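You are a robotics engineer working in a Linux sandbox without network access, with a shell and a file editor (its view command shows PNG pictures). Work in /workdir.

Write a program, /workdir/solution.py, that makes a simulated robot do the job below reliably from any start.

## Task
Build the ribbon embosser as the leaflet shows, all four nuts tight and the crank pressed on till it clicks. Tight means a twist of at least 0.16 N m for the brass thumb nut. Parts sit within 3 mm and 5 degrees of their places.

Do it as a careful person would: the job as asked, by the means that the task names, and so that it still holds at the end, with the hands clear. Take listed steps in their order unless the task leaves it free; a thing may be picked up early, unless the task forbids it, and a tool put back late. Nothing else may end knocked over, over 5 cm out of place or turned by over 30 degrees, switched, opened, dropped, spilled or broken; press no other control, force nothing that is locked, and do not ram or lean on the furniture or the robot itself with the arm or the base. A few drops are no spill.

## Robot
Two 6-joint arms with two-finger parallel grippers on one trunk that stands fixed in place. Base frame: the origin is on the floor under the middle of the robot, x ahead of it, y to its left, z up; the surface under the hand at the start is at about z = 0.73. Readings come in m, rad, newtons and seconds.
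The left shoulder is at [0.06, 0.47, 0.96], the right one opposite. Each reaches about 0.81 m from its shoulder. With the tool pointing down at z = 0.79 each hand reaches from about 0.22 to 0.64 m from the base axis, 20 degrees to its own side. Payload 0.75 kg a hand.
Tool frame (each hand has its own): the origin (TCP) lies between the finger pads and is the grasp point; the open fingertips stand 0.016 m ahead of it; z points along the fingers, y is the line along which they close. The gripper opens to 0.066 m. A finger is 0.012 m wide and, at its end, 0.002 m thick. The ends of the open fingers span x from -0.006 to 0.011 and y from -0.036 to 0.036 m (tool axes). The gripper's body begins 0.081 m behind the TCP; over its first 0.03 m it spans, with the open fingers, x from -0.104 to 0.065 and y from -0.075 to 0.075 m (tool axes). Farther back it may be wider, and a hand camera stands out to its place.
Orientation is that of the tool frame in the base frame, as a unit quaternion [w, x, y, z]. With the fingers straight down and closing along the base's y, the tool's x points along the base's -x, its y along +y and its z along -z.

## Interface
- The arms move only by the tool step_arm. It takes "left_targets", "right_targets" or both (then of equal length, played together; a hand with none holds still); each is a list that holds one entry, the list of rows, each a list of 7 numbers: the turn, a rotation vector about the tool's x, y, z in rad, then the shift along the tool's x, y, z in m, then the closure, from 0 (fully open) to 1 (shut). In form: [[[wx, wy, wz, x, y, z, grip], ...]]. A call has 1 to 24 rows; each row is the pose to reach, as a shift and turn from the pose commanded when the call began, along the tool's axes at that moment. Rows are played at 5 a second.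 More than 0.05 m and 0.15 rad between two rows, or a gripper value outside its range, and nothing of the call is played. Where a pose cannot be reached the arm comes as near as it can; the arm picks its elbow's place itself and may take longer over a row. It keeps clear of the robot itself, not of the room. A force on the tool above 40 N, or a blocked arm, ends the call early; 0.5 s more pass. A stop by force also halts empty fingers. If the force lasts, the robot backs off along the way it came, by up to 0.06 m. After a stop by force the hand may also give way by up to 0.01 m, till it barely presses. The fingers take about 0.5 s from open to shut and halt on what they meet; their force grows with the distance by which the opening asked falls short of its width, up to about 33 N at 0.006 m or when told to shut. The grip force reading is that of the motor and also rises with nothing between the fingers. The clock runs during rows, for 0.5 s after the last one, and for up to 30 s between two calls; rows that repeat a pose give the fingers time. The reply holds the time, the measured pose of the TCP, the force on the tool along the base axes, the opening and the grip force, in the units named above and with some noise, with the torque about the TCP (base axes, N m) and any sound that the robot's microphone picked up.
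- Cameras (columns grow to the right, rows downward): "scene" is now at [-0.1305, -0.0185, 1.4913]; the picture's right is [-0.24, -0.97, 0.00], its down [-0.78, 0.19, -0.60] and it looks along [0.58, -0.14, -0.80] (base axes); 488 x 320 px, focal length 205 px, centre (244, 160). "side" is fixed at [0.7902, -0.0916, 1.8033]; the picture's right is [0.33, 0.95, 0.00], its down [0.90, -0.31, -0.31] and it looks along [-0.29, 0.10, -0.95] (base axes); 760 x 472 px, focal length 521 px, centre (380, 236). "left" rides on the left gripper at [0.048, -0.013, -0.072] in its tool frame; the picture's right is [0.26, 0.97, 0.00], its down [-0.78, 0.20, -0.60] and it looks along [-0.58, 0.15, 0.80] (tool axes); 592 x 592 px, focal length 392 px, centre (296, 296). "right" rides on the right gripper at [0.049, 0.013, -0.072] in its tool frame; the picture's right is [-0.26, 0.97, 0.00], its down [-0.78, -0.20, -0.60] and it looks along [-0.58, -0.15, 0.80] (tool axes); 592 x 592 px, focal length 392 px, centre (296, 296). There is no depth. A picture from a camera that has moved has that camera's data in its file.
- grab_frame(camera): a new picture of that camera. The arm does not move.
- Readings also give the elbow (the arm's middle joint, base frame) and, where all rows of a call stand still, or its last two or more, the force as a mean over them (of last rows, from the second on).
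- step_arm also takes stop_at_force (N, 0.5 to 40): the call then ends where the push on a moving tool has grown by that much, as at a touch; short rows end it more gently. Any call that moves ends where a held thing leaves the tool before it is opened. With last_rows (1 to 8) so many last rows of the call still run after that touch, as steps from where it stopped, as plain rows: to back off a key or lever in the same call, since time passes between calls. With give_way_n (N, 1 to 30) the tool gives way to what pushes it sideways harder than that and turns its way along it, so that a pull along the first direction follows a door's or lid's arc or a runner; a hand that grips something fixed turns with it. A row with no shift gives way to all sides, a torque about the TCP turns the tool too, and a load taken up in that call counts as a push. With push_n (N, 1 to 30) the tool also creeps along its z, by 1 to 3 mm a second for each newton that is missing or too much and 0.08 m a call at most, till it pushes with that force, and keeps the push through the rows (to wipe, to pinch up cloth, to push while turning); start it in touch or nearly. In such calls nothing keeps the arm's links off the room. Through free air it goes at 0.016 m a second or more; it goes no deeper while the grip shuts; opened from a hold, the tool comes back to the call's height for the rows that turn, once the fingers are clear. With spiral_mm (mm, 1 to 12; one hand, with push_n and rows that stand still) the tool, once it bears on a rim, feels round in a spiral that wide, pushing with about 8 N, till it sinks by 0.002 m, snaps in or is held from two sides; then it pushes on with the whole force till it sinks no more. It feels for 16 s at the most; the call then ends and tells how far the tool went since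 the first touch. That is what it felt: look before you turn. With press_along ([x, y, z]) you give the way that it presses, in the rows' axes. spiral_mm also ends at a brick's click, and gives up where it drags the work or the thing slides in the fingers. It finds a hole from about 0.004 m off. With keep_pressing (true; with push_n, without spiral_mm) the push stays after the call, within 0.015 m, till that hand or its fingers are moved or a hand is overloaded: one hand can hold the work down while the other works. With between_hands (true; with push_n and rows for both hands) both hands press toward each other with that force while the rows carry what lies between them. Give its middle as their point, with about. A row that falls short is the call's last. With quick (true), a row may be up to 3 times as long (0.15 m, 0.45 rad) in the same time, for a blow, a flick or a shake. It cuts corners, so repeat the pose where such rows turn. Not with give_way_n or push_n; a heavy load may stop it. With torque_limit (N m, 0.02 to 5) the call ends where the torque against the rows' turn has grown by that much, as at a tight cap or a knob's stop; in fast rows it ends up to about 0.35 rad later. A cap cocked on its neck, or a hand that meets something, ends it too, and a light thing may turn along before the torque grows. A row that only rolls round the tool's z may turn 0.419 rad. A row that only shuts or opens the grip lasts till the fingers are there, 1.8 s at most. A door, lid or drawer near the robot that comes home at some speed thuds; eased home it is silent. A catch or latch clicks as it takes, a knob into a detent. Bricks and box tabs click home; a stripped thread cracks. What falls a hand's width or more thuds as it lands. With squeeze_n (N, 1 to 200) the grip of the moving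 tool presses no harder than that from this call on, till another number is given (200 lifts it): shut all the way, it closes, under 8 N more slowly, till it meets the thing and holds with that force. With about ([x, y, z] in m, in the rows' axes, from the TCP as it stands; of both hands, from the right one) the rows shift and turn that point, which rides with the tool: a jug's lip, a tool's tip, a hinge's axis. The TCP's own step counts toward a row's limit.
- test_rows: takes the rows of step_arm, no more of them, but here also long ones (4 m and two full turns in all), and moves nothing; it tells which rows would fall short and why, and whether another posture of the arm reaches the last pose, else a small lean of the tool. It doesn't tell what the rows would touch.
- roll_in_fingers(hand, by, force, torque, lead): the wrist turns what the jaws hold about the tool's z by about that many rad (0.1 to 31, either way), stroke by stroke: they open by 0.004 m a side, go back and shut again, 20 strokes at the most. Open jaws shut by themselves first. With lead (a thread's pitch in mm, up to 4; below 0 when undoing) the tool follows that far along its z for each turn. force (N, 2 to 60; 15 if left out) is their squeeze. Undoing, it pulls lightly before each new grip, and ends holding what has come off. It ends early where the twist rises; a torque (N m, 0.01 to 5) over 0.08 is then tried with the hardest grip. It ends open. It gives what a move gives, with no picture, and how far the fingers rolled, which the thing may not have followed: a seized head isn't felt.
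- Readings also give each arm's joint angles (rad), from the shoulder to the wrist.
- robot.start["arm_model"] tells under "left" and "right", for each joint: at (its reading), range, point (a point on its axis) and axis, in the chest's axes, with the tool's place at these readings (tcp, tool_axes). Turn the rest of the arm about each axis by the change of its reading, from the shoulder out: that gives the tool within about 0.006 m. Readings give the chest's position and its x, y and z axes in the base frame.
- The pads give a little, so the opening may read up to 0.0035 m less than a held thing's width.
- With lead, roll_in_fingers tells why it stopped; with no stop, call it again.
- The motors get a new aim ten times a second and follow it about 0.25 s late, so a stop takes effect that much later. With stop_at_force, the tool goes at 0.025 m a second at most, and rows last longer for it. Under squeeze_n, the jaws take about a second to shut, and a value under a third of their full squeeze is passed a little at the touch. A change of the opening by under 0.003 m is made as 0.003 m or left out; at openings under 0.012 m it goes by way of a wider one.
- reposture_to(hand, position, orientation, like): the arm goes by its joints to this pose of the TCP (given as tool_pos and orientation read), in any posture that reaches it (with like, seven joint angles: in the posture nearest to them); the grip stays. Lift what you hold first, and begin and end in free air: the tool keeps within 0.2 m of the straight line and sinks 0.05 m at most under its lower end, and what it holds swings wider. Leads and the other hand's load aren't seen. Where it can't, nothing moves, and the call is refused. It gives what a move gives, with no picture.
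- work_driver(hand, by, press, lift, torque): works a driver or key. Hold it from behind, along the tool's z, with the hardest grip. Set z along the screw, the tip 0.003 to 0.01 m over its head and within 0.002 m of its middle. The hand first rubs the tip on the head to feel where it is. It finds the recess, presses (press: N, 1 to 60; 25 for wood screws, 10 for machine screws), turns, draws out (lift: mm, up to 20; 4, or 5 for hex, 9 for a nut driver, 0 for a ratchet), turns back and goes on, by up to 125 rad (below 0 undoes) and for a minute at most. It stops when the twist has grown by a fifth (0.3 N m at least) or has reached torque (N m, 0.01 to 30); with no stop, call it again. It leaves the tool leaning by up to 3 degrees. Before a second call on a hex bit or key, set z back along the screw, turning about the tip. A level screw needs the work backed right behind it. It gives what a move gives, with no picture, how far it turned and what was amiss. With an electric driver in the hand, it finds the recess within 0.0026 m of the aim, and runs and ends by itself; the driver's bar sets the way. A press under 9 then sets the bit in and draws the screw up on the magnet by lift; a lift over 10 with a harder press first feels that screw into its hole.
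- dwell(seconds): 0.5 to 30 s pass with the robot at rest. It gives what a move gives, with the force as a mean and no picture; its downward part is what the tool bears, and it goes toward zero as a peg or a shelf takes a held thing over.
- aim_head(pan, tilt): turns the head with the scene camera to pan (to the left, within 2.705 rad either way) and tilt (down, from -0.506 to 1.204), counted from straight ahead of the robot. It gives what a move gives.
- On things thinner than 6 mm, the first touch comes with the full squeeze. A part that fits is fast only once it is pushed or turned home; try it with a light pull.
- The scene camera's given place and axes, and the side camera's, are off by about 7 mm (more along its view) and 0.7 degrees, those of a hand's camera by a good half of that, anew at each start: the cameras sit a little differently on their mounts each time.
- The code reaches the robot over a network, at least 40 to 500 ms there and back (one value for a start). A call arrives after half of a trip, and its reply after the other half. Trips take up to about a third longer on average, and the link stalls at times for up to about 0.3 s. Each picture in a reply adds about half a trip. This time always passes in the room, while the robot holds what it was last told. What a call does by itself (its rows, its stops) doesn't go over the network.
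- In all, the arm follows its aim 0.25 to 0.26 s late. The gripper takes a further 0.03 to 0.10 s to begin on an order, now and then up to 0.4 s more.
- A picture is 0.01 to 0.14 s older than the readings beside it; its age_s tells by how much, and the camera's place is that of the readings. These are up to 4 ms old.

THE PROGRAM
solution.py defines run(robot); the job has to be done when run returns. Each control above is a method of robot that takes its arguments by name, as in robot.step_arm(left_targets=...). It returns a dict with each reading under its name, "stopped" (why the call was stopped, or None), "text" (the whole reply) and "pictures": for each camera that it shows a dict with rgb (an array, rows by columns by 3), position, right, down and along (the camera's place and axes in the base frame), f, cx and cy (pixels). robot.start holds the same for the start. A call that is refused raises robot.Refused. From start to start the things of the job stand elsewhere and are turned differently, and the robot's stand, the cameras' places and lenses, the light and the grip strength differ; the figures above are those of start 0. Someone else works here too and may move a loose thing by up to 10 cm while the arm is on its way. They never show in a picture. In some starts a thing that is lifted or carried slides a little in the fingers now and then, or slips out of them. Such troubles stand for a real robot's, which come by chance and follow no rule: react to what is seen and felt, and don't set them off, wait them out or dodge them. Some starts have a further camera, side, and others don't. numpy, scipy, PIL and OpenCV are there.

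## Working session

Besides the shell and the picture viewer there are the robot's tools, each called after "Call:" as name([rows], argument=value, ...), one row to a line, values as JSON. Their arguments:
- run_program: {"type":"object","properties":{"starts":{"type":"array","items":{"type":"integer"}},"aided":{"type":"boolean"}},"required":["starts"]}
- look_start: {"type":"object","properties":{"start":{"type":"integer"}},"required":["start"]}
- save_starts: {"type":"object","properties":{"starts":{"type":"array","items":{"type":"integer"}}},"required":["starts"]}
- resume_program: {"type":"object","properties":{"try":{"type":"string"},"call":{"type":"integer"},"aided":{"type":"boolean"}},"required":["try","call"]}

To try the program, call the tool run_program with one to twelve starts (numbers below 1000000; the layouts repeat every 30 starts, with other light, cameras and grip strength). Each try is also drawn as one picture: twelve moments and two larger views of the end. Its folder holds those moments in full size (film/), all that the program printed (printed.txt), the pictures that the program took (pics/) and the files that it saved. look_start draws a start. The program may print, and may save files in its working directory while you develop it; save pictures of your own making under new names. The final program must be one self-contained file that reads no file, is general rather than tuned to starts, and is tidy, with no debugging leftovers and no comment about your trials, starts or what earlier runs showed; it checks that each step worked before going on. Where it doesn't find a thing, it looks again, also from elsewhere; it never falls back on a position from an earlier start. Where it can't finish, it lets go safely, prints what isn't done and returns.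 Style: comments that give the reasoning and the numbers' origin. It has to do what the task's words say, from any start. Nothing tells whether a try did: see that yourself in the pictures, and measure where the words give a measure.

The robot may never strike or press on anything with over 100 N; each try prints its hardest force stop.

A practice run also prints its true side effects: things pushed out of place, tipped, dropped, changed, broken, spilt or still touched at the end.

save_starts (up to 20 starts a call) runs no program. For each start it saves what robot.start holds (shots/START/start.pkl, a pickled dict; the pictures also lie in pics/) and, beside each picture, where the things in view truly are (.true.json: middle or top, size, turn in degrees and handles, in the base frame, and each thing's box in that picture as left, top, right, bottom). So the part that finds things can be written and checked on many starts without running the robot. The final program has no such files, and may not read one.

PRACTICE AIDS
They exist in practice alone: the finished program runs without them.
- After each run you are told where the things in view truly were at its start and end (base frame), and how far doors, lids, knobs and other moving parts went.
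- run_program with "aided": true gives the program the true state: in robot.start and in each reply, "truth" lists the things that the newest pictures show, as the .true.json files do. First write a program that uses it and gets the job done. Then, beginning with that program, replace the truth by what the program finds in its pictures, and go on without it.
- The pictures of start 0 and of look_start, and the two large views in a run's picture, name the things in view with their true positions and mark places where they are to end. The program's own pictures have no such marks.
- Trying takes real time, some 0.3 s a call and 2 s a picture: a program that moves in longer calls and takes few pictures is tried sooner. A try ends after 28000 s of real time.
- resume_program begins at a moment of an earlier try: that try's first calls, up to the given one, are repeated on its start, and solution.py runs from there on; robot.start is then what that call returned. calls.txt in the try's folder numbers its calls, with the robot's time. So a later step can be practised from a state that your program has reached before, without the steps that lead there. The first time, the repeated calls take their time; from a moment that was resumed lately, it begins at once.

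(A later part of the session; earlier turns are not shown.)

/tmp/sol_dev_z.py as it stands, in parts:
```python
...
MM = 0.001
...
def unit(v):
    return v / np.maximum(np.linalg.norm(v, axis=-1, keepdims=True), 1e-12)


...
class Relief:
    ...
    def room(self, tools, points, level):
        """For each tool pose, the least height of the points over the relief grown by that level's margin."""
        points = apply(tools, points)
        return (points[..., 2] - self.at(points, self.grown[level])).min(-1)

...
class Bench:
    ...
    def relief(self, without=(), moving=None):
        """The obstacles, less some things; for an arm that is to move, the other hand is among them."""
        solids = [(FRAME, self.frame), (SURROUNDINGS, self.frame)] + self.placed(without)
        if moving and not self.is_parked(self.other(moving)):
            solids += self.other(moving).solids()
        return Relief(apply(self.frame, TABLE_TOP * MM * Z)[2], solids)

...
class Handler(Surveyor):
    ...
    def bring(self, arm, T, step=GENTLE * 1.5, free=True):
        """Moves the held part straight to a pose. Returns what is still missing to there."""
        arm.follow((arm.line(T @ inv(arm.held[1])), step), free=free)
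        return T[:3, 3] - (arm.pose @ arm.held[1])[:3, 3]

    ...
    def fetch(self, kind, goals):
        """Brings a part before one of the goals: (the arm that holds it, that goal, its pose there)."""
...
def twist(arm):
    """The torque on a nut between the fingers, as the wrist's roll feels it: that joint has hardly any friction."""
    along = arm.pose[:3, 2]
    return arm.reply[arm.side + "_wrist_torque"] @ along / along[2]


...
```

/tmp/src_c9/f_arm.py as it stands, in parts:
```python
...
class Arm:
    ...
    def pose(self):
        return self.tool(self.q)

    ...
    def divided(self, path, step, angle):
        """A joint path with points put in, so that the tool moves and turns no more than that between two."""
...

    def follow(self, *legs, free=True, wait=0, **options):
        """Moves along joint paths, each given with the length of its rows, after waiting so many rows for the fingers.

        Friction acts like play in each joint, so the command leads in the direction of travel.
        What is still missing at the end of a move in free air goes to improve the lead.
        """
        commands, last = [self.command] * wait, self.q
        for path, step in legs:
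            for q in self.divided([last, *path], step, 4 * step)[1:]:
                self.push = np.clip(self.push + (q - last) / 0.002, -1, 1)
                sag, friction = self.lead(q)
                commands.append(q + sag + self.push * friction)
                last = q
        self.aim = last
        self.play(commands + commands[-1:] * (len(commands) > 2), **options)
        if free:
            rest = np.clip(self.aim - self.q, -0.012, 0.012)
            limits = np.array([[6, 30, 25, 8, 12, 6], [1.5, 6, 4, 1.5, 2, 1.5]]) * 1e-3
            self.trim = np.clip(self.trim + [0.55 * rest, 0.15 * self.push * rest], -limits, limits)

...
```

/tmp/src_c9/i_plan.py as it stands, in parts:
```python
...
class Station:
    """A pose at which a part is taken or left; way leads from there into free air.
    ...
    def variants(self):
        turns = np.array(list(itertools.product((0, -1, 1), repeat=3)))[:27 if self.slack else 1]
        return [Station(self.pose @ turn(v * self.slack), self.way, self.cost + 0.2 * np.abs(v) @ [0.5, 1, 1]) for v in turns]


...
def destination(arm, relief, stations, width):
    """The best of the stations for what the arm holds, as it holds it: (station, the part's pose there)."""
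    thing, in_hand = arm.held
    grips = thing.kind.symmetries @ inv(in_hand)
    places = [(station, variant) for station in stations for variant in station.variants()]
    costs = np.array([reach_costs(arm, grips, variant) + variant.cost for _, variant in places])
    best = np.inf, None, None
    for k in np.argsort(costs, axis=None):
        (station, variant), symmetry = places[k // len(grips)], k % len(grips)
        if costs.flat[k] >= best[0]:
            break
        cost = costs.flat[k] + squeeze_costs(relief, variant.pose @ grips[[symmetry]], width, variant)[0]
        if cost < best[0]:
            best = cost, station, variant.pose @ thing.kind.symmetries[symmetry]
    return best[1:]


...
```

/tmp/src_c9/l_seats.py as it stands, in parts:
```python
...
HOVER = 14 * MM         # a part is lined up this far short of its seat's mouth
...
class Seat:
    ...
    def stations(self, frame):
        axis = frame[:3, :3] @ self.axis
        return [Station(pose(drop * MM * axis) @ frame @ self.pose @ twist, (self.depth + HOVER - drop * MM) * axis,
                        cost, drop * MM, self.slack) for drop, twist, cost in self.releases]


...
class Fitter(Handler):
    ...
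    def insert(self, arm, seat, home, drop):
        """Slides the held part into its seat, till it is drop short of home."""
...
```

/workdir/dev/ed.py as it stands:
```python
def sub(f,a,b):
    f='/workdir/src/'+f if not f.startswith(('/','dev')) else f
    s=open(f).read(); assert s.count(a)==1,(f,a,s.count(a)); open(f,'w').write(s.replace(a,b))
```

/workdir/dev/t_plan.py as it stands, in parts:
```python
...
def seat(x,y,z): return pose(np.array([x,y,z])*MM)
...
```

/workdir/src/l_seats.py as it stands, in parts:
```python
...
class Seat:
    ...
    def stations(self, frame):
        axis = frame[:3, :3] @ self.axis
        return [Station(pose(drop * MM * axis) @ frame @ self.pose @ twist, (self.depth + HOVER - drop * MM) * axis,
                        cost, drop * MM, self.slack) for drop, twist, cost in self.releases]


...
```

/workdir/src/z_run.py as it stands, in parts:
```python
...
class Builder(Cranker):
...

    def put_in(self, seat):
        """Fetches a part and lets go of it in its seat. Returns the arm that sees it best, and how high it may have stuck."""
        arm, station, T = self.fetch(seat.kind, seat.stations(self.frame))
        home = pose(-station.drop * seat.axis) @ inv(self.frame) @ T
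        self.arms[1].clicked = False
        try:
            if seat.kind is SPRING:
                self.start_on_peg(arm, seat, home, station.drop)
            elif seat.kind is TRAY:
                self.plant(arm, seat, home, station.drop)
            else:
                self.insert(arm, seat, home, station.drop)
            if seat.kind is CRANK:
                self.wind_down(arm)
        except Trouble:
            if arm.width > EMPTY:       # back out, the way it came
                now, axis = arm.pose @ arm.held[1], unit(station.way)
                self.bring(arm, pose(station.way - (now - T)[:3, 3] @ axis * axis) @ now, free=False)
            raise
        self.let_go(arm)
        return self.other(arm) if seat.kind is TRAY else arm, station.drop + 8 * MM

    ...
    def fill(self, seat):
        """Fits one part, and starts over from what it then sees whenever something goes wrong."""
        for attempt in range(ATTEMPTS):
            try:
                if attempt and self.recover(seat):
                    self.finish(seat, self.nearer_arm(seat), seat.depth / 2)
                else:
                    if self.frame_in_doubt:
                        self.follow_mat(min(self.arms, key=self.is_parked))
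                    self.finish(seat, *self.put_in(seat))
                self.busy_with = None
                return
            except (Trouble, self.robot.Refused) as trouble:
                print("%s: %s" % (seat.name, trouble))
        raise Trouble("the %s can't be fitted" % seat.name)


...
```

```bash
cd /workdir; cat src/h_bench.py; cat /tmp/t6.py; cat dev/tail_f.py dev/tail_y.py dev/tail_b.py; cat dev/resume.txt
```

```text
# ---------------------------------------------------------------- the bench: what is known, and looking

DOWN = pose(axes=np.diag([-1.0, 1.0, -1.0]))       # fingers straight down, the hand camera looking ahead
TABLE_HEIGHT = 0.73                                # from the task's description; the pictures refine it


class Thing:
    def __init__(self, kind, T):
        self.kind, self.pose = kind, T
        self.seat = None                                # once fitted: its pose in the frame
        self.way_out = None                             # if it has stuck in its seat: the way into free air
        self.votes, self.views, self.guesses = 0.0, [], []      # what speaks for its being there
        self.setbacks = np.zeros(len(kind.grips))       # by grip: a cost for having failed

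    @property
    def middle(self):
        return apply(self.pose, self.kind.middle)


class Bench:
    def __init__(self, robot):
        self.robot = robot
        self.arms = [Arm(robot, side) for side in ("left", "right")]
        self.frame = None
        self.things, self.busy_with = [], None
        self.dice = np.random.default_rng(0)
        self.sightings = []         # of the frame: (arm, joints, its pose in the camera, weights)
        self.frame_in_doubt = False

    # ------------------------------------------------------------ moving about

    def placed(self, without=()):
        """The solids of the parts that aren't in a hand, with their poses."""
        return [(t.kind.solid, t.pose if t.seat is None else self.frame @ t.seat) for t in self.things
                if t not in without and not any(arm.held and arm.held[0] is t for arm in self.arms)]

    def built(self):
        return [(t.kind.solid, self.frame @ t.seat) for t in self.things if t.seat is not None]

    def relief(self, without=(), moving=None):
        """The obstacles, less some things; for an arm that is to move, the other hand is among them."""
        solids = [(FRAME, self.frame), (SURROUNDINGS, self.frame)] + self.placed(without)
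        if moving and not self.is_parked(self.other(moving)):
            solids += self.other(moving).solids()
        return Relief(apply(self.frame, TABLE_TOP * MM * Z)[2], solids)

    @staticmethod
    def sweep(arm):
        """Points on the fingers, as they are and as they are told to be, and on what they hold."""
        if arm.held:
            thing, in_hand = arm.held
            return np.r_[finger_points(arm.width), apply(in_hand, thing.kind.points)]
        return np.r_[finger_points(arm.width), finger_points(arm.opening)]

    @staticmethod
    def parking(arm):
        """High on its own side, where the other arm never comes."""
        return arm.joints(pose([0.31, 0.46 * arm.sign, 1.03]) @ DOWN)

    def other(self, arm):
        return self.arms[arm is self.arms[0]]

    def is_parked(self, arm):
        return np.abs(arm.q - self.parking(arm)).max() < 0.1

    def park(self, arm):
        if not self.is_parked(arm):
            self.travel(arm, self.parking(arm), alone=False)

    def travel(self, arm, q, alone=True):
        if alone:
            self.park(self.other(arm))
        out, *onward = route(arm, self.relief(moving=None if alone else arm), q, self.sweep(arm))
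        if arm.adrift:
            arm.follow(out, free=False)
            arm.reposture(arm.q + arm.lead(arm.q)[0])
            arm.follow(*onward)
        else:
            arm.follow(out, *onward)

    def viewpoint(self, arm, target, distance, elevation, heading, relief, shown=None):
        """A free posture from which the hand camera sees a point, about as asked.

        heading is the direction of view, counted from that in which the shoulder sees the point.
        If there are points to be shown, it matters more that the frame hides few of them.
        """
        bearing = arm.bearing(target)
        swivel, lean, roll, farther = np.array(list(itertools.product(
            np.arange(-3, 4) * 20 * DEG, np.arange(-1, 5) * 15 * DEG, np.arange(-5, 6) * 30 * DEG, (1, 1.25, 1.6)))).T
        tools = spins(2, bearing + swivel) @ spins(1, -lean) @ DOWN @ spins(2, roll)
        cameras = tools @ arm.mount
        sight = cameras[:, :3, :3] @ unit(np.array([0, -0.2, 1]))       # just above the fingertips
        eyes = target - sight * (distance * farther)[:, None]
        tools[:, :3, 3] = eyes - cameras[:, :3, 3]
        q = arm.joints(tools)
        askew = np.angle(np.exp(1j * (np.arctan2(sight[:, 1], sight[:, 0]) - bearing - heading)))
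        cost = (strain(q) + np.abs(np.arcsin(-sight[:, 2]) - elevation) / (20 * DEG) + 3 * (farther - 1)
                + np.abs(askew) * np.cos(elevation) / (20 * DEG) + 0.1 * np.abs(q - arm.q).sum(1))
        best, points = np.argsort(cost)[:min(500, np.isfinite(cost).sum())], self.sweep(arm)
        if shown is not None:
            walls = np.concatenate([apply(T, solid.triangles) for solid, T in [(FRAME, self.frame)] + self.built()])
            best = best[relief.clear(tools[best], points, 2)][:150]
            best = sorted(best, key=lambda k: cost[k] + 10 * hidden(shown - eyes[k], walls - eyes[k]).mean())
        for k in best:
            ray = np.linspace(target - 0.04 * sight[k], eyes[k], 80)
            if relief.clear(tools[k], points, 2) and (shown is not None or (ray[:, 2] > relief.at(ray)).all()):
                return q[k]
        raise Trouble("the %s hand has no place to look from" % arm.side)

    def look_at(self, arm, target, distance, elevation, heading=0.0, alone=True, shown=None):
        arm.opening = FULL_OPENING
        relief = self.relief(moving=None if alone else arm)
        self.travel(arm, self.viewpoint(arm, target, distance, elevation, heading, relief, shown), alone)
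        return arm.look()

    # ------------------------------------------------------------ the frame, and calibration

    def spot_frame(self):
        """Sets the frame roughly: it is the largest teal patch within reach that the head sees."""
        for pan, tilt in ((0, 0.9), (0.4, 0.9), (-0.4, 0.9), (0, 0.6)):
            self.robot.aim_head(pan=pan, tilt=tilt)
            view = View(self.robot.grab_frame(camera="scene")["pictures"]["scene"])
            r, g, b = np.moveaxis(cv2.blur(view.rgb, (3, 3)) + 5, 2, 0)
            teal = (np.minimum(g, b) > 1.35 * r) & (np.abs(np.log(b / g)) < 0.22)
            _, _, stats, centres = cv2.connectedComponentsWithStats(teal.astype(np.uint8))
            places = view.on_level(centres, TABLE_HEIGHT + 0.04)
            areas = stats[:, 4] * (np.linalg.norm(places - view.camera[:3, 3], axis=1) / view.f) ** 2
            areas[0] = 0
            areas[(np.abs(places[:, :2] - [0.5, 0]) > [0.25, 0.45]).any(1)] = 0
            if areas.max() > 0.008:         # half of its base plate
                self.frame = pose([*places[areas.argmax(), :2], TABLE_HEIGHT - TABLE_TOP * MM])
                return
        raise Trouble("the frame is nowhere to be seen")

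    def mount_camera(self, arm):
        """Finds where the camera sits on the hand, from the fingers at three openings."""
        prior = spread(np.eye(4), np.array([3, 3, 5.5]) * MM, 0.5 * DEG)
        usual, error, good = inv(from_twist(np.array(CAMERA_MOUNTS[arm.side]))), np.eye(4), 0
        for opening in (FULL_OPENING, 40 * MM, 14 * MM, FULL_OPENING, 50 * MM, 28 * MM):
            arm.grip(opening)
            view = arm.look()
            view.camera, view.free = np.eye(4), np.ones_like(view.free)
            solid = Solid.joined([(fingers(arm.width), usual)])
            fit = find(view, solid, error, prior, slack=6, worth=2000)
            if fit.score < 0.55:            # far off: try again from where that has led
                fit = find(view, solid, fit.pose, prior, slack=6, worth=2000)
            if fit.score > 0.48:
                error, prior, good = fit.pose, fit.information / (1 if good else 20), good + 1
                arm.mount = inv(error @ usual)
            if good == 3:
                return
        raise Trouble("the %s hand's camera doesn't make out the fingers" % arm.side)

    def in_the_way(self, arm):
        """What hides parts of the frame from a hand's camera."""
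        return self.built() + arm.solids()[2:] + ([] if self.is_parked(self.other(arm)) else self.other(arm).solids()[1:])

    def frame_as_seen(self, arm, view, place):
        """The frame's pose as a picture has it, which takes out what error the calibration leaves near that place."""
        middle = pose(place)
        prior = spread(self.frame @ middle, np.array([1.5, 1.5, 0.6]) * MM, 0.1 * DEG)
        fit = find(view, Solid.joined([(FRAME, inv(middle))]), self.frame @ middle, prior, self.in_the_way(arm), slack=3)
        seen = fit.score > 0.3 and fit.count > 100
        self.frame_in_doubt |= not seen or apart(fit.pose, self.frame @ middle)[0] > 2.5 * MM
        return fit.pose @ inv(middle) if seen else self.frame

    def sight_frame(self, arm, view, shift=2.5 * MM, angle=0.6 * DEG, guesses=None):
        """Notes the frame's pose in a picture, for calibrating. False if it isn't made out."""
        guesses = [self.frame] if guesses is None else guesses
        prior = spread(self.frame, shift, angle)
        if len(guesses) > 1:
            guesses = sorted(guesses, key=lambda T: -scan(view, FRAME, T, prior, slack=8, draws=4000)[0])[:3]
        fit = max((find(view, FRAME, T, prior, self.in_the_way(arm), worth=200) for T in guesses), key=lambda fit: fit.score)
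        if fit.score < 0.4 or fit.count < 120:
            return False
        # Beside the fit's own error, encoder steps and play put the hand 0.5 mm and 0.12 degrees off.
        hand = inv(fit.pose) @ arm.pose
        carry = np.block([[hand[:3, :3], np.zeros((3, 3))], [np.cross(hand[:3, 3], hand[:3, :3].T).T, hand[:3, :3]]])
        noise = np.linalg.inv(fit.information) + (carry * np.repeat([0.12 * DEG, 0.5 * MM], 3) ** 2) @ carry.T
        self.sightings.append((arm, view.q, inv(view.camera) @ fit.pose, np.linalg.inv(np.linalg.cholesky(noise))))
        return True

    def calibrate(self):
        """Fits the arms' errors and the frame's pose to all sightings of the frame.

        The sizes expected of the errors: a degree or so in the arm's joints and several in the
        wrist's; the frame stands level on the mat.
        """
        level = pose([*self.frame[:2, 3], TABLE_HEIGHT - TABLE_TOP * MM])
        sizes = np.r_[np.tile(np.r_[np.array([1.2, 0.8, 0.8, 3, 2, 5, 0.3, 0.3, 0.3]) * DEG, [0.6 * MM] * 3], 2),
                      0.1 * DEG, 0.1 * DEG, 1.0, 0.05, 0.05, 2 * MM]

        def residuals(x):
            parts, errors = [x], x * sizes
            for k, arm in enumerate(self.arms):
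                own = [s[1:] for s in self.sightings if s[0] is arm]
                if own:
                    q, seen, weights = (np.array(column) for column in zip(*own))
                    off = inv(level @ from_twist(errors[24:])) @ arm.tool(q, errors[12 * k:12 * k + 12]) @ arm.mount @ seen
                    twists = np.c_[Rotation.from_matrix(off[:, :3, :3]).as_rotvec(), off[:, :3, 3]]
                    parts.append((weights @ twists[..., None]).ravel())
            return np.concatenate(parts)

        start = np.r_[self.arms[0].errors, self.arms[1].errors, to_twist(inv(level) @ self.frame)] / sizes
        errors = least_squares(residuals, start, loss="soft_l1", f_scale=2.5, ftol=1e-4).x * sizes
        self.arms[0].errors, self.arms[1].errors = errors[:12], errors[12:24]
        self.frame = level @ from_twist(errors[24:])

    def get_bearings(self, arm):
        """Calibrates one arm on the frame.

        The first looks are taken with the fingers about upright: then the large error in the
        wrist's roll only turns and shifts the frame on the table, which a search can cover.
        """
        seen = 0
        for distance, elevation, heading in ((0.36, 63, 0), (0.3, 63, 25), (0.3, 45, -30), (0.2, 35, 30), (0.27, 80, 0),
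                                             (0.36, 50, 15), (0.3, 55, -15), (0.25, 45, 0)):
            found = False
            with contextlib.suppress(Trouble):
                view = self.look_at(arm, apply(self.frame, 0.08 * Z), distance, elevation * DEG, heading * DEG)
                if seen:
                    found = self.sight_frame(arm, view, (8 if seen < 3 else 3) * MM, (1.5 if seen < 3 else 0.8) * DEG)
                else:
                    self.mount_camera(arm)
                    arm.grip(FULL_OPENING)
                    found = self.sight_frame(arm, arm.look(), np.array([20, 20, 4]) * MM, np.array([0.7, 0.7, 2]) * DEG,
                                             self.frame @ spins(2, np.arange(-90, 90, 5) * DEG))
            if found:
                seen += 1
                self.calibrate()
            if seen == 5:
                return
        raise Trouble("the %s hand's camera doesn't make out the frame" % arm.side)

    def get_ready(self):
        for arm in self.arms:
            arm.reposture(self.parking(arm))
        self.spot_frame()
        for arm in self.arms:
            self.get_bearings(arm)
import sys;sys.path.insert(0,'/workdir/dev')
from pl import *
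b=last_state('034_start330',1001);a=b.arms[1];goals=SEATS[16].stations(b.frame);k=a.held[0].kind
s,T=destination(a,b.relief(),goals,k.widths[378]);print(goals.index(s));tool=pose(s.way)@T@inv(a.held[1]);q=a.joints(tool);print(a.q,q,tool[:3,2])
rel=b.relief();pts=b.sweep(a);nf=len(finger_points(a.width))
print('hover room fingers %.1f part %.1f body %.1f'%tuple(1e3*rel.room(tool,P,l) for P,l in((pts[:nf],0),(pts[nf:],0),(BODY_POINTS,1))))
for name,q0 in(('in',q),):
  for (back,rise), lift in itertools.product(((0, 0), (0.03, 0), (0.07, 0), (0, 0.04), (0, 0.08), (0.02, 0.05)), (0, 0.14, 0.25)):
    drawn = a.joints(pose(rise*Z)@a.tool(q0) @ pose(-back * Z));path = [q0, drawn, drawn - [0, lift, 0, 0, 0, 0]]
    P=a.tool(a.divided(path,.004,.03)[1:])
    print(name,back,rise,lift,'strain %.1f'%strain(drawn),rel.clear(a.tool(path[-1]),pts,2),'%.1f %.1f %.1f'%(rel.room(P,pts[:nf],0).min()*1e3,rel.room(P,pts[nf:],0).min()*1e3,rel.room(P,BODY_POINTS,1).min()*1e3))
P=apply(inv(b.frame)@tool,pts[nf:]);print(P.min(0)*1e3,P.max(0)*1e3)
def attempt(b,seat):
    try: b.fill(seat);log('DONE',seat.name,'t %.0f'%b.robot.last['clock']);return True
    except Trouble as e:
        print('FAILED',e);log('FAILED',seat.name)
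        with contextlib.suppress(Trouble,b.robot.Refused): b.empty_hands()
        b.busy_with=None
    finally: save(b,'job')
def run(robot):
    b,resumed=begin(robot,Builder)
    b.get_ready();log('READY',b.frame[:3,3]*1e3,*(a.errors[:6]/DEG for a in b.arms));b.survey();save(b,'surveyed')
    fails=0
    for seat in SEATS:
        if not attempt(b,seat):
            fails+=1
            break
    b.empty_hands()
def run(robot):
    global ATTEMPTS
    ATTEMPTS=3
    b,resumed=begin(robot,Builder)
    b.busy_with=[t for t in b.things if t.kind is CRANK][0]
    try: b.finish(SEATS[-1],b.arms[1],0.009);log('DONE')
    except Trouble as e: print(e)
    b.empty_hands()

KT={'white lower bearing':WHITE,'black middle bearing':BLACK,'blue upper bearing':BLUE,'red buffer spring':SPRING,'bridge bar':BAR,'feed table':TRAY,'black plain roller':PLAIN,'brass pattern roller':BRASS,'brass thumb nut':NUT}
def from_truth(b,tr):
    c=[t for t in tr if t['name']=='black plain roller']
    for t in tr:
        k=KT.get(t['name'])
        if k is None: continue
        c=np.array(t['centre']);yaw=t['yaw']*DEG+(np.pi/2 if k in(WHITE,BLACK,BLUE,TRAY,BAR) else 0)
        T=pose(c) if k is PLAIN else pose(c+[0,.011,0]) if k is BRASS else pose([c[0],c[1],t['foot_top_z'][0]])@turn(yaw*Z)
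        n=Thing(k,T)
        if all(np.linalg.norm(o.middle-n.middle)>0.012 for o in b.things): b.things.append(n)
def save(b,name): pickle.dump(snapshot(b),open('state_%s_%d.pkl'%(name,CALLS[0]),'wb'));log('SAVED',name,CALLS[0])
def begin(robot,cls):
    c=Counting(robot)
    if 'left' in robot.start.get('pictures',{}) and 'right' in robot.start['pictures'] and robot.start.get('clock',9)<1:
        b=_B[0]=cls(c);return b,False
    c.start=pickle.load(open('/workdir/shots/24/start.pkl','rb'));b=_B[0]=cls(c)
    f=open('/workdir/dev/resume.txt').read().strip()
    restore(b,pickle.load(open(f,'rb')));CALLS[0]=int(f.split('_')[-1][:-4]);return b,True
/workdir/runs/031_start317/state_view_1072.pkl
```

```bash
cd /workdir; export OMP_NUM_THREADS=1; python3 /tmp/t6.py 2>&1 | tail -30; cat dev/hooks.py; sed -n 1,184p src/e_kit.py
```

```text
5
[-0.16  0.91  1.29  0.99  1.08 -0.71] [ 0.46  1.14  0.92  1.41  0.77 -0.31] [ 0.24  0.89 -0.39]
hover room fingers 45.9 part -57.1 body 26.5
in 0 0 0 strain 0.1 False 45.9 -57.1 26.5
in 0 0 0.14 strain 0.1 True 45.9 -57.1 24.6
in 0 0 0.25 strain 0.1 True 45.9 -57.1 24.8
in 0.03 0 0 strain 0.0 False 47.4 -65.9 27.9
in 0.03 0 0.14 strain 0.0 True 47.4 -65.9 27.9
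in 0.03 0 0.25 strain 0.0 True 47.4 -65.9 27.9
in 0.07 0 0 strain 0.0 False 47.3 -82.2 27.9
in 0.07 0 0.14 strain 0.0 True 47.3 -82.2 27.9
in 0.07 0 0.25 strain 0.0 True 47.3 -82.2 27.9
in 0 0.04 0 strain 0.0 False 49.6 -53.5 30.1
in 0 0.04 0.14 strain 0.0 True 49.6 -53.5 30.1
in 0 0.04 0.25 strain 0.0 True 49.6 -53.5 30.1
in 0 0.08 0 strain 0.0 False 49.8 -53.3 30.3
in 0 0.08 0.14 strain 0.0 True 49.8 -53.3 30.3
in 0 0.08 0.25 strain 0.0 True 49.8 -53.3 30.3
in 0.02 0.05 0 strain 0.0 False 49.6 -55.9 30.2
in 0.02 0.05 0.14 strain 0.0 True 49.6 -55.9 30.2
in 0.02 0.05 0.25 strain 0.0 True 49.6 -55.9 30.2
[ 24.97 -49.22  32.8 ] [75.59 22.86 97.44]

# ---- development hooks
import pickle,time,sys
np.set_printoptions(precision=2,suppress=True,linewidth=200)
_LOG=open('log.txt','w');_B=[None]
def log(*a): print('%d'%CALLS[0],*a,file=_LOG,flush=True)
CALLS=[0]
class Counting:
    def __init__(s,r): s.r=r;s.start=r.start;s.Refused=r.Refused;s.last=r.start;s.truth=r.start.get('truth')
    def __getattr__(s,n):
        f=getattr(s.r,n)
        def g(**k):
            r=f(**k);CALLS[0]+=1
            if 'clock' in r and 'left_tool_pos' in r: s.last=r
            if r.get('truth'): s.truth=r['truth']
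            t=r.get('text','')
            extra=[l for l in t.split('\n') if l and "joints allow a turn" not in l and "stops so far" not in l and not l.startswith(('clock','left_','right_','chest','head','picture'))]
            if (extra or r.get('stopped')) and n!='grab_frame': log('  TEXT',n,r.get('stopped'),extra)
            return r
        return g
def snapshot(b):
    K={id(v):k for k,v in globals().items() if isinstance(v,Kind)}
    return dict(frame=b.frame,things=[dict(t.__dict__,kind=K[id(t.kind)],views=[],guesses=[]) for t in b.things],
        arms=[{k:(v if k!='held' or v is None else (b.things.index(v[0]),v[1])) for k,v in a.__dict__.items() if k not in('robot','reply','last_view')} for a in b.arms],
        sightings=[(b.arms.index(s[0]),)+s[1:] for s in b.sightings],extra={k:v for k,v in b.__dict__.items() if k not in('frame','things','arms','sightings','robot','busy_with')})
def restore(b,d):
    b.frame=d['frame'];b.things=[];b.__dict__.update(d['extra'])
    for t in d['things']:
        k=globals()[t['kind']];n=Thing(k,None);n.__dict__.update(t,kind=k,setbacks=n.setbacks);b.things.append(n)
    for a,s in zip(b.arms,d['arms']):
        a.__dict__.update(s);a.origin=s.get('origin',a.command)
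        if a.held: a.held=(b.things[a.held[0]],a.held[1])
    b.sightings=[(b.arms[s[0]],)+s[1:] for s in d['sightings']]
_look=Arm.look
def look(s):
    v=_look(s);b=_B[0]
    pickle.dump(dict(pic=dict(rgb=cv2.imencode('.png',v.rgb.astype(np.uint8))[1],f=v.f,cx=v.centre[0]+.5,cy=v.centre[1]+.5,position=v.given[:3,3],right=v.given[:3,0],down=v.given[:3,1],along=v.given[:3,2]),call=CALLS[0],side=s.side,camera=v.camera,given=v.given,q=v.q,width=s.width,tool=s.pose,truth=s.robot.truth,state=snapshot(b)),open('view%04d.pkl'%CALLS[0],'wb'))
    return v
Arm.look=look
_find=find
def find(view,solid,guess,prior,*a,**k):
    f=_find(view,solid,guess,prior,*a,**k);e=f.pose@inv(guess)
    if sys._getframe(2).f_code.co_name!='sight_in_seat' or sys._getframe(1).f_code.co_name=='frame_as_seen': log('  find %s score %.2f n %d shift %s turn %s'%(sys._getframe(1).f_code.co_name,f.score,f.count,(f.pose[:3,3]-guess[:3,3])*1e3,to_twist(e)[:3]/DEG))
    return f
_grip=Arm.grip
def grip(s,o,**k):
    _grip(s,o,**k)
    if o==0 and sys._getframe(1).f_code.co_name!='tighten': log('  grip width %.1f force %.1f'%(s.width*1e3,s.reply[s.side+'_finger_force']),'miss',s.pose[:3,:3].T@(s.tool(s.aim)[:3,3]-s.pose[:3,3])*1e3,'lean %.0f'%(np.arccos(-s.pose[2,2])/DEG))
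Arm.grip=grip
def tr(b,name):
    return [(t['centre'],t['yaw'],t['tilt']) for t in b.robot.truth if name in t['name']]
def wrench(a): return np.r_[a.reply[a.side+'_contact_force']],np.r_[a.reply[a.side+'_wrist_torque']]
_play=Arm.play;_DUMP=open('plays.pkl','wb')
def play(s,c,**k):
    r=False
    try: _play(s,c,**k);r=True
    finally: pickle.dump(dict(call=CALLS[0],side=s.side,command=s.command,aim=s.aim,q=s.q,push=s.push,wrench=np.r_[wrench(s)],width=s.width,held=s.held is not None,ok=r),_DUMP);_DUMP.flush()
    if sys._getframe(2).f_code.co_name in('screw_down','tighten','wind_down') and s.opening==0: log('   st',apply(inv(_B[0].frame)@s.pose,TIP)*1e3,'w %.1f tw %.2f d %.0f'%(s.width*1e3,twist(s),(s.command-s.q)[5]*1e3))
Arm.play=play

def wrap(cls,name,fn):
    old=getattr(cls,name)
    def new(*a,**k):
        r=old(*a,**k);fn(r,*a,**k);return r
    setattr(cls,name,new)
def held_at(b,a):
    P=inv(b.frame)@a.pose@a.held[1];return P[:3,3]*1e3
wrap(Handler,'bring',lambda r,b,a,T,step=0,free=True: free or log('   bring',held_at(b,a),'miss',r*1e3,wrench(a)[0]))
wrap(Arm,'press',lambda r,a,T,f,*t: log('   press',np.round(f,1),'tip',apply(inv(_B[0].frame)@a.pose,TIP)*1e3,'w %.1f'%(a.width*1e3),*wrench(a)))
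def _chosen(r,b,kind,goals):
    t,a,n,sy,st=r;log('PLAN',kind.name,apply(inv(b.frame),t.middle)*1e3,a.side,'grip',n,'goal %d'%goals.index(st) if st in goals else apply(inv(b.frame),st.pose[:3,3])*1e3)
wrap(Handler,'choose',_chosen)
wrap(Handler,'fetch',lambda r,b,k,g: log('FETCHED goal',g.index(r[1]),'drop',r[1].drop*1e3,'q',r[0].joints(r[2]@inv(r[0].held[1]))))
def _sis(f,b,a,v,t,seat,hi):
    home=seat.pose
    e=f.pose@inv(home);log(' HOME? %.2f n %d'%(f.score,f.count),(apply(f.pose,t.kind.middle)-apply(home,t.kind.middle))*1e3,to_twist(e)[:3]/DEG)
wrap(Fitter,"sight_in_seat",_sis)
wrap(NutRunner,'gauge',lambda r,b,*a: log(' GAUGE %.1f'%(r[0]*1e3),r[1]*1e3,[(t['centre'],t['yaw']) for t in (b.robot.truth or []) if 'nut' in t['name'] and np.linalg.norm(t['centre']-apply(b.frame,a[2].pose[:3,3]))<0.025]))
_bs=best_stroke
def best_stroke(*a):
    r=_bs(*a);log('STROKE',r[0].side,'lean %.0f arc %d'%(np.arccos(-r[1][0][2,2])/DEG,7.5*len(r[1])-7.5),r[0].joints(r[1][[0,-1]]).ravel());return r
def _surv(r,b,near=None): log('SURVEY',len(b.things),[(t.kind.name[:7],*(apply(inv(b.frame),t.middle)*1e3).round().astype(int).tolist(),round(float(t.votes))) for t in b.loose() if near is None or np.linalg.norm((t.middle-near)[:2])<0.13])
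wrap(Surveyor,'survey',_surv)
wrap(Surveyor,'follow_mat',lambda r,b,*a: log('MAT',b.frame[:3,3]*1e3,b.frame_in_doubt))
wrap(Fitter,'poise',lambda r,b,t,*a: log('POISE',t.kind.name,r[0].side,r[1][:3,2]))
wrap(Handler,'sidestep',lambda r,b,a: r and log('SIDESTEP',r*1e3))
_T=Trouble.__init__
def _ti(s,m): Exception.__init__(s,m);log('TROUBLE',m)
Trouble.__init__=_ti
wrap(Fitter,'watch',lambda T,b,w,a,seat: log(' WATCH',(T[:3,3]-seat.pose[:3,3])*1e3,'lean',np.arcsin(T[:2,2])/DEG,'yaw %.1f'%(np.arcsin(T[0,1])/DEG)))


# ---------------------------------------------------------------- the kit
# Sizes in mm, fitted to close pictures. Every part's own axes are those of the frame when it is in
# its seat: x along the ribbon's way, y along the rollers, z up.

POST_Y, POST_TOP, STUD_X, STUD_TOP, SLOT_FLOOR = 62.0, 107.8, 24.0, 131.1, 24.9
BASE_TOP, SOCKET_X, SOCKET_FLOOR, SOCKET_TOP = 10.7, 46.1, 12.6, 24.1
MAT_TOP, TABLE_TOP = -0.6, -9.6         # in the frame's own coordinates
MAT = (-210, 320, -319, 319)            # its least and greatest x and y


def frame_pieces():
    yield block(65.3, 81.6, 0, BASE_TOP, bevel=1.5)
    for j in (-1, 1):
        yield block(10, 8, BASE_TOP, SLOT_FLOOR, (0, j * POST_Y))
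        yield skin([[(j * SOCKET_X + a * x, b * y, z) for a, b in ((1, 1), (-1, 1), (-1, -1), (1, -1))]
                    for x, y, z in ((10.7, 16.2, BASE_TOP), (16, 20.1, BASE_TOP),
                                    (16, 20.1, SOCKET_TOP), (10.7, 16.2, SOCKET_TOP))], closed=True)
        for i in (-1, 1):
            yield block(10.95, 8, BASE_TOP, POST_TOP, (i * 20.95, j * POST_Y), bevel=2)
            yield turned([(0, POST_TOP), (2.85, POST_TOP), (2.85, STUD_TOP - 1.5), (1.65, STUD_TOP), (0, STUD_TOP)],
                         (i * STUD_X, j * POST_Y), sides=12)


def bearing_pieces(height, upper_groove, lower_groove):
    """A block between two flanges that straddle the posts, with half-round grooves for the shafts."""
    a = np.linspace(np.pi, 0, 9)
    depth = np.r_[0, 5.4 * np.sin(a), 0]
    return [slab(np.r_[-half, 5.4 * np.cos(a), half], depth * lower_groove, height - depth * upper_groove, y0, y1)
            for half, y0, y1 in ((14, -11.7, -8.66), (9.5, -8.66, 8.66), (14, 8.66, 11.7))]


def tube(bore, radius, height, sunk=1.2):
    """A ring, its bore countersunk at both ends."""
    return turned([(bore + sunk, 0), (radius, 0), (radius, height), (bore + sunk, height), (bore, height - sunk), (bore, sunk)])


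def roller_piece(right_end):
    return along_y(turned([(0, -right_end), (4.95, -right_end), (4.95, -47), (9, -47), (9, -34.8), (16.8, -34.8),
                           (16.8, 34.8), (9, 34.8), (9, 47), (4.95, 47), (4.95, 76.5), (0, 76.5)]))


def crank_pieces():
    """Hub, arm and handle; the bore opens to +y and the arm points along x."""
    a = np.linspace(0, np.pi / 2, 7)
    half = 10.7 * np.r_[np.sin(a), np.cos(a)]
    return [along_y(tube(5, 11, 18.3)), slab(np.r_[-10.7 * np.cos(a), 42 + 10.7 * np.sin(a)], -half, half, -5.4, 0),
            along_y(turned([(0, -39), (8.5, -39), (11, -36.5), (11, -6.4), (0, -6.4)])) + [42, 0, 0]]


def pinches(tips, closing, width, ahead, degrees, bite=0.0, cost=0.0, firm=True):
    """Grips as (tool pose, width, cost, firm), with the fingertips bite mm beyond a point.

    The fingers point along ahead, turned round the closing line by each of the angles. A grip that
    isn't firm will do to move a part, but not to seat it.
    """
    for angle, y in itertools.product(degrees, (closing, -closing)):
        z = apply(turn(angle * DEG * closing), ahead)
        yield pose((np.array(tips) + bite * z) * MM, np.c_[np.cross(y, z), y, z]) @ pose(-TIP), width * MM, cost, firm


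def table_grips():
    """A feed table is gripped by a rail, for the frame is in the way of any grip across it."""
    # From the side: one finger lies over the rail, its tip nearly on the plate, the other under the plate's edge.
    # The line between the rail's corners leans by 23 degrees; a grip that is pitched far beyond that rolls it over.
    for pitch, x, angle in itertools.product(np.array([28, 34, 40]) * DEG, (-22, -11, 0, 11, 22),
                                             (-45, -30, -22, -19, -16, -13, -7, 0, 7, 13, 16, 19, 22, 30, 45)):
        ahead, closing = np.array([0, np.cos(pitch), -np.sin(pitch)]), np.array([0, np.sin(pitch), np.cos(pitch)])
        beyond = min(5.5 / np.sin(pitch + TAPER) - 4.9 * abs(np.sin(angle * DEG)), 8)     # past the rail's inner edge
        width = np.array([0, 4.6, 11]) @ closing
        if x * angle >= 0 or abs(x) < 20 or abs(angle) < 25:
            yield pinches(np.array([x, -31.4, 48.4]) - width / 2 * closing + beyond * ahead, closing, width, ahead, [angle],
                          cost=0.3 + abs(angle) / 80 + abs(x) / 60 + abs(pitch - 37 * DEG))
    # From above by the rail's two faces, or right across; and, for one that has tipped, by the plate or the foot.
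    for x, angle in itertools.product((-15, 0, 15), range(-60, 61, 15)):
        yield pinches((x, 33.7, 43.2 + 4.9 * abs(np.sin(angle * DEG))), Y, 4.6, -Z, [angle], cost=0.8 + abs(angle) / 120, firm=False)
    yield pinches((0, 0, 40), X, 48, -Z, range(-75, 76, 15), 4, cost=0.2, firm=False)
    yield pinches((17, 0, 39.9), Z, 5, -X, range(-45, 46, 15), cost=0.6, firm=False)
    yield pinches((0, 0, 15), X, 20, Z, range(-60, 61, 15), cost=0.4)
    yield pinches((0, 0, 15), Y, 30, Z, range(-75, 76, 15), cost=0.4)


def half_turns(axis, centre=(0, 0, 0)):
    return np.array([np.eye(4), turn(np.pi * axis, np.array(centre) * MM)])


def combined(first, second):
    return (first[:, None] @ second).reshape(-1, 4, 4)


class Kind:
    """A sort of part: its shape, the turns that leave it looking the same, how it rests and is gripped."""

    def __init__(self, name, count, paint, painted, pieces, symmetries, grips, holes=(), weight=0.0):
        """painted is the share of its picture that can be counted on to show its paint; weight is in N."""
        self.name, self.count, self.paint, self.painted, self.weight = name, count, paint, painted, weight
        self.solid, self.symmetries = Solid(pieces, holes), symmetries
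        volumes = np.linalg.det(self.solid.triangles)
        self.middle = volumes @ self.solid.triangles.sum(1) / 4 / volumes.sum()
        self.radius = np.linalg.norm(self.solid.corners - self.middle, axis=1).max()
        self.points = thinned(self.solid.points, 6 * MM)
        kept, known = [], np.zeros((0, 4, 4))
        for grip in itertools.chain(*grips):        # one grip stands for all that the symmetries make of it
            clear = cdist(apply(grip[0], BODY_POINTS), self.points).min() > 12 * MM
            if clear and not (np.abs(known - grip[0]).max((1, 2)) < 1e-4).any():
                kept.append(grip)
                known = np.r_[known, symmetries @ grip[0]]
        poses, self.widths, self.grip_costs, self.firm = (np.array(column) for column in zip(*kept))
        self.grips = symmetries @ poses[:, None]    # by grip and symmetry
        self.rests = list(self._rests())
        self.least_area = painted * min(ConvexHull(apply(T, self.solid.corners)[:, :2]).volume for T in self.rests) / MM ** 2
        self.lyings = []                            # its axes in each rest, every 30 degrees, without look-alikes
        for T in combined(spins(2, np.arange(0, 360, 30) * DEG), np.array(self.rests)):
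            if not any(((T @ symmetries)[:, :3, :3] * axes).sum((1, 2)).max() > 2.98 for axes in self.lyings):
                self.lyings.append(T[:3, :3])

    def _rests(self):
        """The poses in which it lies on the plane z = 0, with its middle over the origin."""
        planes, known = ConvexHull(self.solid.corners).equations, np.zeros((0, 3))
        depths = -(planes[:, :3] @ self.middle + planes[:, 3])
        for k in np.argsort(planes[:, 2]):          # upright first
            down = planes[k, :3]
            stable = (planes[:, :3] @ (self.middle + depths[k] * down) + planes[:, 3]).max() < 0.01 * MM
            if stable and depths[k] < 2.5 * depths.min() and not (known @ down > np.cos(12 * DEG)).any():
                known = np.r_[known, self.symmetries[:, :3, :3] @ down]
                yield pose(depths[k] * Z) @ turn(swing(-down, Z)) @ pose(-self.middle)

    def nearest(self, T, other):
        """Of the poses that look like T, the one turned most like the other."""
        poses = T @ self.symmetries
        return poses[np.argmax((poses[:, :3, :3] * other[:3, :3]).sum((1, 2)))]


ROUND, COARSE = range(0, 360, 10), range(0, 360, 15)
SPINS = np.arange(24) * 15 * DEG


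def bearing_grips(height, levels):
    """By the flat faces, which stay outside the posts, or by the ends of a flange, to stand it up."""
    return [*(pinches((0, 0, z), Y, 23.4, -Z, ROUND, cost=0.15 * k) for k, z in enumerate(levels)),
            pinches((0, 10.2, height / 2), X, 28, -Y, range(-60, 61, 10), 1, cost=0.5)]


def roller_grips():
    """Round the drum, the tips well past its middle so that it can't drop out."""
    return [pinches((0, y, 0), X, 33, -Z, [angle], bite, cost=abs(angle) / 60 + cost) for angle in range(-50, 51, 10)
            for y, bite, cost in ((0, 7, 0), (0, 3.5, 0.4), (15, 3.5, 0.8))]


def crank_grips():
    """By the handle, from either side, and leaning away from the arm, which will come to stand beside the fingers."""
    for spin, lean in itertools.product((-20, -10, 0, 10, 20, 160, 170, 180, 190, 200), np.array([20, 30, 40]) * DEG):
        closing, ahead = apply(turn(spin * DEG * Y), np.array([X, (0, np.sin(lean), -np.cos(lean))]))
        yield pinches((42, -22, 0), closing, 22, ahead, [0], 2.5, cost=abs(np.sin(spin * DEG)))


FRAME = Solid(list(frame_pieces()), spacing=1.5)
# What stands round the frame: the mat, the four cleats, and the leaflet that leans back by 32 degrees.
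SURROUNDINGS = Solid([block((MAT[1] - MAT[0]) / 2, MAT[3], TABLE_TOP, MAT_TOP, ((MAT[0] + MAT[1]) / 2, 0)),
                      *(block(4.7, 25, MAT_TOP, 6, (i * 71.4, 0)) for i in (-1, 1)),
                      *(block(25, 4.7, MAT_TOP, 6, (0, j * 85.8)) for j in (-1, 1)),
                      slab(np.linspace(153, 320, 31), MAT_TOP, np.linspace(5, 272, 31), -208, 208)], spacing=20)
WHITE = Kind("white lower bearing", 2, "pale", 0.8, bearing_pieces(13.9, 1, 0), half_turns(Z), bearing_grips(13.9, (6.5,)))
BLACK = Kind("black middle bearing", 2, "black", 0.75, bearing_pieces(34, 1, 1), combined(half_turns(Z), half_turns(Y, (0, 0, 17))),
             bearing_grips(34, (17, 22)))
BLUE = Kind("blue upper bearing", 2, "blue", 0.7, bearing_pieces(13.7, 0, 1)
            + [turned([(0, 13.7), (2.9, 13.7), (2.9, 24.6), (1.7, 25.8), (0, 25.8)], sides=16)],
            half_turns(Z), bearing_grips(13.7, (7.5,)))
PLAIN = Kind("black plain roller", 1, "black", 0.5, [roller_piece(76.5)], combined(spins(1, SPINS), half_turns(Z)), roller_grips(),
             weight=2.0)
BRASS = Kind("brass pattern roller", 1, "brass", 0.4, [roller_piece(98.4)], spins(1, SPINS), roller_grips(), weight=5.0)
SPRING = Kind("red spring", 2, "red", 0.65, [tube(3.4, 8.4, 19.8)], combined(spins(2, SPINS), half_turns(Y, (0, 0, 9.9))),
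              [pinches((0, 0, z), Y, 17, -Z, ROUND, cost=cost) for z, cost in ((15.5, 0), (13, 0.3))])
BAR = Kind("bridge bar", 2, "pale", 0.75, [block(32.8, 8.8, 0, 10.4)], combined(half_turns(Z), half_turns(Y, (0, 0, 5.2))),
           [pinches((0, 0, 5.2), Y, 18, -Z, [a for a in ROUND if not 60 < a % 180 < 120]),
            pinches((0, 0, 5.2), Z, 11, Y, range(-45, 46, 15), cost=0.3)],
           holes=[rod(3.8, 0, 10.4, (i * STUD_X, 0)) for i in (-1, 1)])
NUT = Kind("thumb nut", 4, "brass", 0.55, [tube(3.2, 12.25, 12.6, sunk=0.1)], combined(spins(2, SPINS), half_turns(Y, (0, 0, 6.3))),
           [pinches((0, 0, 6.3), Y, 25, -Z, ROUND, bite, cost) for bite, cost in ((3, 0), (1, 0.3))])
TRAY = Kind("feed table", 2, "pale", 0.8, [block(10.1, 15, 0, 37.4), block(23.8, 36, 37.4, 42.4)]
            + [block(23.8, 2.3, 42.4, 48.4, (0, j * 33.7)) for j in (-1, 1)], half_turns(Z), table_grips())
CRANK = Kind("crank", 1, "teal", 0.15, crank_pieces(), np.eye(4)[None], crank_grips())
KINDS = (WHITE, BLACK, BLUE, PLAIN, BRASS, SPRING, BAR, NUT, TRAY, CRANK)
```

```bash
cd /workdir; export OMP_NUM_THREADS=1; cat dev/ed.py; python3 - <<'EOF'
import sys;sys.path.insert(0,'dev')
from ed import sub
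sub('f_arm.py','''    def follow(self, *legs, free=True, wait=0, **options):''','''    def in_turns(self, path):
        """A path that can be followed with a roller in the hand, even far out.

        There the friction of a rising shoulder and that of a bending elbow add up, in the force read,
        to the 40 N at which the robot stops. So they take turns, each easing back before the other moves.
        """
        steps, (shoulder, elbow) = [path[0]], np.eye(6)[1:3]
        for a, b in zip(path, path[1:]):
            if self.held and self.held[0].kind.weight and a[2] < 1.1 and b[1] < a[1] and b[2] > a[2] - 0.002:
                eased = a - 0.004 * elbow
                steps += [eased, *(eased + (b[1] - a[1] - beyond) * shoulder for beyond in (0.007, 0.007, 0.003))]
            steps.append(b)
        return steps

    def follow(self, *legs, free=True, wait=0, **options):''')
sub('f_arm.py','self.divided([last, *path], step, 4 * step)[1:]','self.divided(self.in_turns([last, *path]), step, 4 * step)[1:]')
sub('l_seats.py','''        axis = frame[:3, :3] @ self.axis
        return [Station(pose(drop * MM * axis) @ frame @ self.pose @ twist, (self.depth + HOVER - drop * MM) * axis,
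                        cost, drop * MM, self.slack) for drop, twist, cost in self.releases]
''','''        """A part that leans to one side comes from a little to the other, to pass between the nuts."""
        return [Station(frame @ pose(drop * MM * self.axis) @ self.pose @ twist,
                        frame[:3, :3] @ ((self.depth + HOVER - drop * MM) * self.axis - 20 * MM * twist[1, 2] * Y),
                        cost, drop * MM, self.slack) for drop, twist, cost in self.releases]
''')
sub('z_run.py','''                now, axis = arm.pose @ arm.held[1], unit(station.way)
                self.bring(arm, pose(station.way - (now - T)[:3, 3] @ axis * axis) @ now, free=False)
''','''                now, axis = arm.pose @ arm.held[1], self.frame[:3, :3] @ seat.axis
                self.bring(arm, pose((station.way - (now - T)[:3, 3]) @ axis * axis) @ now, free=False)
''')
sub('z_run.py','''    def put_in(self, seat):
        """Fetches a part and lets go of it in its seat. Returns the arm that sees it best, and how high it may have stuck."""
        arm, station, T = self.fetch(seat.kind, seat.stations(self.frame))
''','''    def put_in(self, seat, attempt):
        """Fetches a part and lets go of it in its seat. Returns the arm that sees it best, and how high it may have stuck."""
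        goals = seat.stations(self.frame)
        for goal in goals:              # so that a plan that has failed isn't followed over and over
            goal.cost += 0.2 * attempt * self.dice.random()
        arm, station, T = self.fetch(seat.kind, goals)
''')
sub('z_run.py','*self.put_in(seat))','*self.put_in(seat, attempt))')
sub('i_plan.py','''    places = [(station, variant) for station in stations for variant in station.variants()]
''','''    places = [(station, variant) for station in stations for variant in station.variants()
              if relief.room(pose(variant.way) @ variant.pose, thing.kind.points, 0) > 0]
''')
EOF
dev/build.sh dev/hooks.py dev/tail_b.py dev/tail_f.py; cat dev/pl.py dev/t_tab.py dev/tail_x.py; python3 /tmp/t6.py 2>&1 | tail -30
```

```text
def sub(f,a,b):
    f='/workdir/src/'+f if not f.startswith(('/','dev')) else f
    s=open(f).read(); assert s.count(a)==1,(f,a,s.count(a)); open(f,'w').write(s.replace(a,b))
built 2533 lines
import sys;sys.path.insert(0,'/workdir/dev');
from r import *
def plays(run):
    f=open(glob.glob('/workdir/runs/%s*/plays.pkl'%run)[0],'rb');L=[]
    while True:
        try: L.append(pickle.load(f))
        except EOFError: return L
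def last_state(run,call):
    d=glob.glob('/workdir/runs/%s*'%run)[0];c=max(k for k in (int(f[-8:-4]) for f in glob.glob(d+'/view*.pkl')) if k<=call);return state(run,c)
if __name__=='__main__':
    run,lo,hi=sys.argv[1],int(sys.argv[2]),int(sys.argv[3]);b=last_state(run,lo)
    for d in plays(run):
        if lo<=d['call']<=hi:
            a=b.arms[d['side']=='right'];T=inv(b.frame)@a.tool(d['q'])
            print(d['call'],d['side'][0],'q',d['q'],'tip',(apply(T,TIP)*1e3).round(1),'z',T[:3,2],'F',d['wrench'][:3].round(0),d['wrench'][3:].round(1),'w %.1f'%(d['width']*1e3),'' if d['ok'] else 'STOP')
# clearance of the table plans
import sys;sys.path.insert(0,'/workdir/dev')
from t_all import *
from scipy.spatial import cKDTree
for n in map(int,sys.argv[1:]):
    b=mk(n);out=[];t0=time.time()
    for seat in SEATS:
        if seat.kind is not TRAY:
            if seat.kind is not CRANK and b.loose(seat.kind): b.loose(seat.kind)[0].seat=seat.pose
            continue
        goals=seat.stations(b.frame);s=''
        for hop in range(5):
            try: t,a,g,sy,st=b.choose(seat.kind,goals)
            except Trouble: s+='FAIL';break
            a.held=t,inv(t.kind.grips[g,sy]);a.width=t.kind.widths[g];st2,T=destination(a,b.relief(),goals if st in goals else [st],a.width)
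            tool=T@inv(a.held[1]);a.held=None;s+='%s g%d'%(a.side[0].upper(),g)
            if st in goals:
                tree=cKDTree(np.concatenate([apply(U,S.points) for S,U in [(FRAME,b.frame)]+b.built()]))
                d=[tree.query(apply(approach(tool),P).reshape(-1,3))[0].min()*1e3 for P in (fingers(a.width+.007).points,BODY_POINTS)]
                q=a.joints(tool)
                s+=' goal%d clear %.1f %.1f strain %.2f q2 %.2f q3 %.2f'%(goals.index(st2),*d,strain(q),q[1],q[2]);break
            t.pose=T;s+='> '
        t.seat=seat.pose;out.append(s)
    print(n,(b.frame[:2,3]*1e3).round(),'%.0fs'%(time.time()-t0),' | '.join(out),flush=True)
def attempt(b,seat):
    try: b.fill(seat);log('DONE',seat.name);return True
    except Trouble as e:
        print('FAILED',e);log('FAILED',seat.name)
        with contextlib.suppress(Trouble,b.robot.Refused): b.empty_hands()
        b.busy_with=None
    finally: save(b,'job')
def run(robot):
    global ATTEMPTS
    ATTEMPTS=2
    b,resumed=begin(robot,Builder)
    for a in b.arms: a.look()
    b.things=[t for t in b.things if t.seat is not None]
    for t in pickle.load(open('/workdir/runs/024_start24/state_surveyed_383.pkl','rb'))['things']:
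        if t['seat'] is None: b.things.append(Thing(globals()[t['kind']],t['pose']));b.things[-1].votes=3
    far=SEATS[16];far.releases=far.releases[-1:]
    attempt(b,SEATS[14])
    for t in b.loose(TRAY): t.setbacks[:]=3;t.setbacks[[378,405]]=0
    attempt(b,far)
    for t in b.loose(TRAY): t.setbacks[:]=0
    attempt(b,SEATS[17]);attempt(b,SEATS[18])
Traceback (most recent call last):
  File "/tmp/t6.py", line 4, in <module>
    s,T=destination(a,b.relief(),goals,k.widths[378]);print(goals.index(s));tool=pose(s.way)@T@inv(a.held[1]);q=a.joints(tool);print(a.q,q,tool[:3,2])
                                                            ~~~~~~~~~~~^^^
ValueError: None is not in list
```

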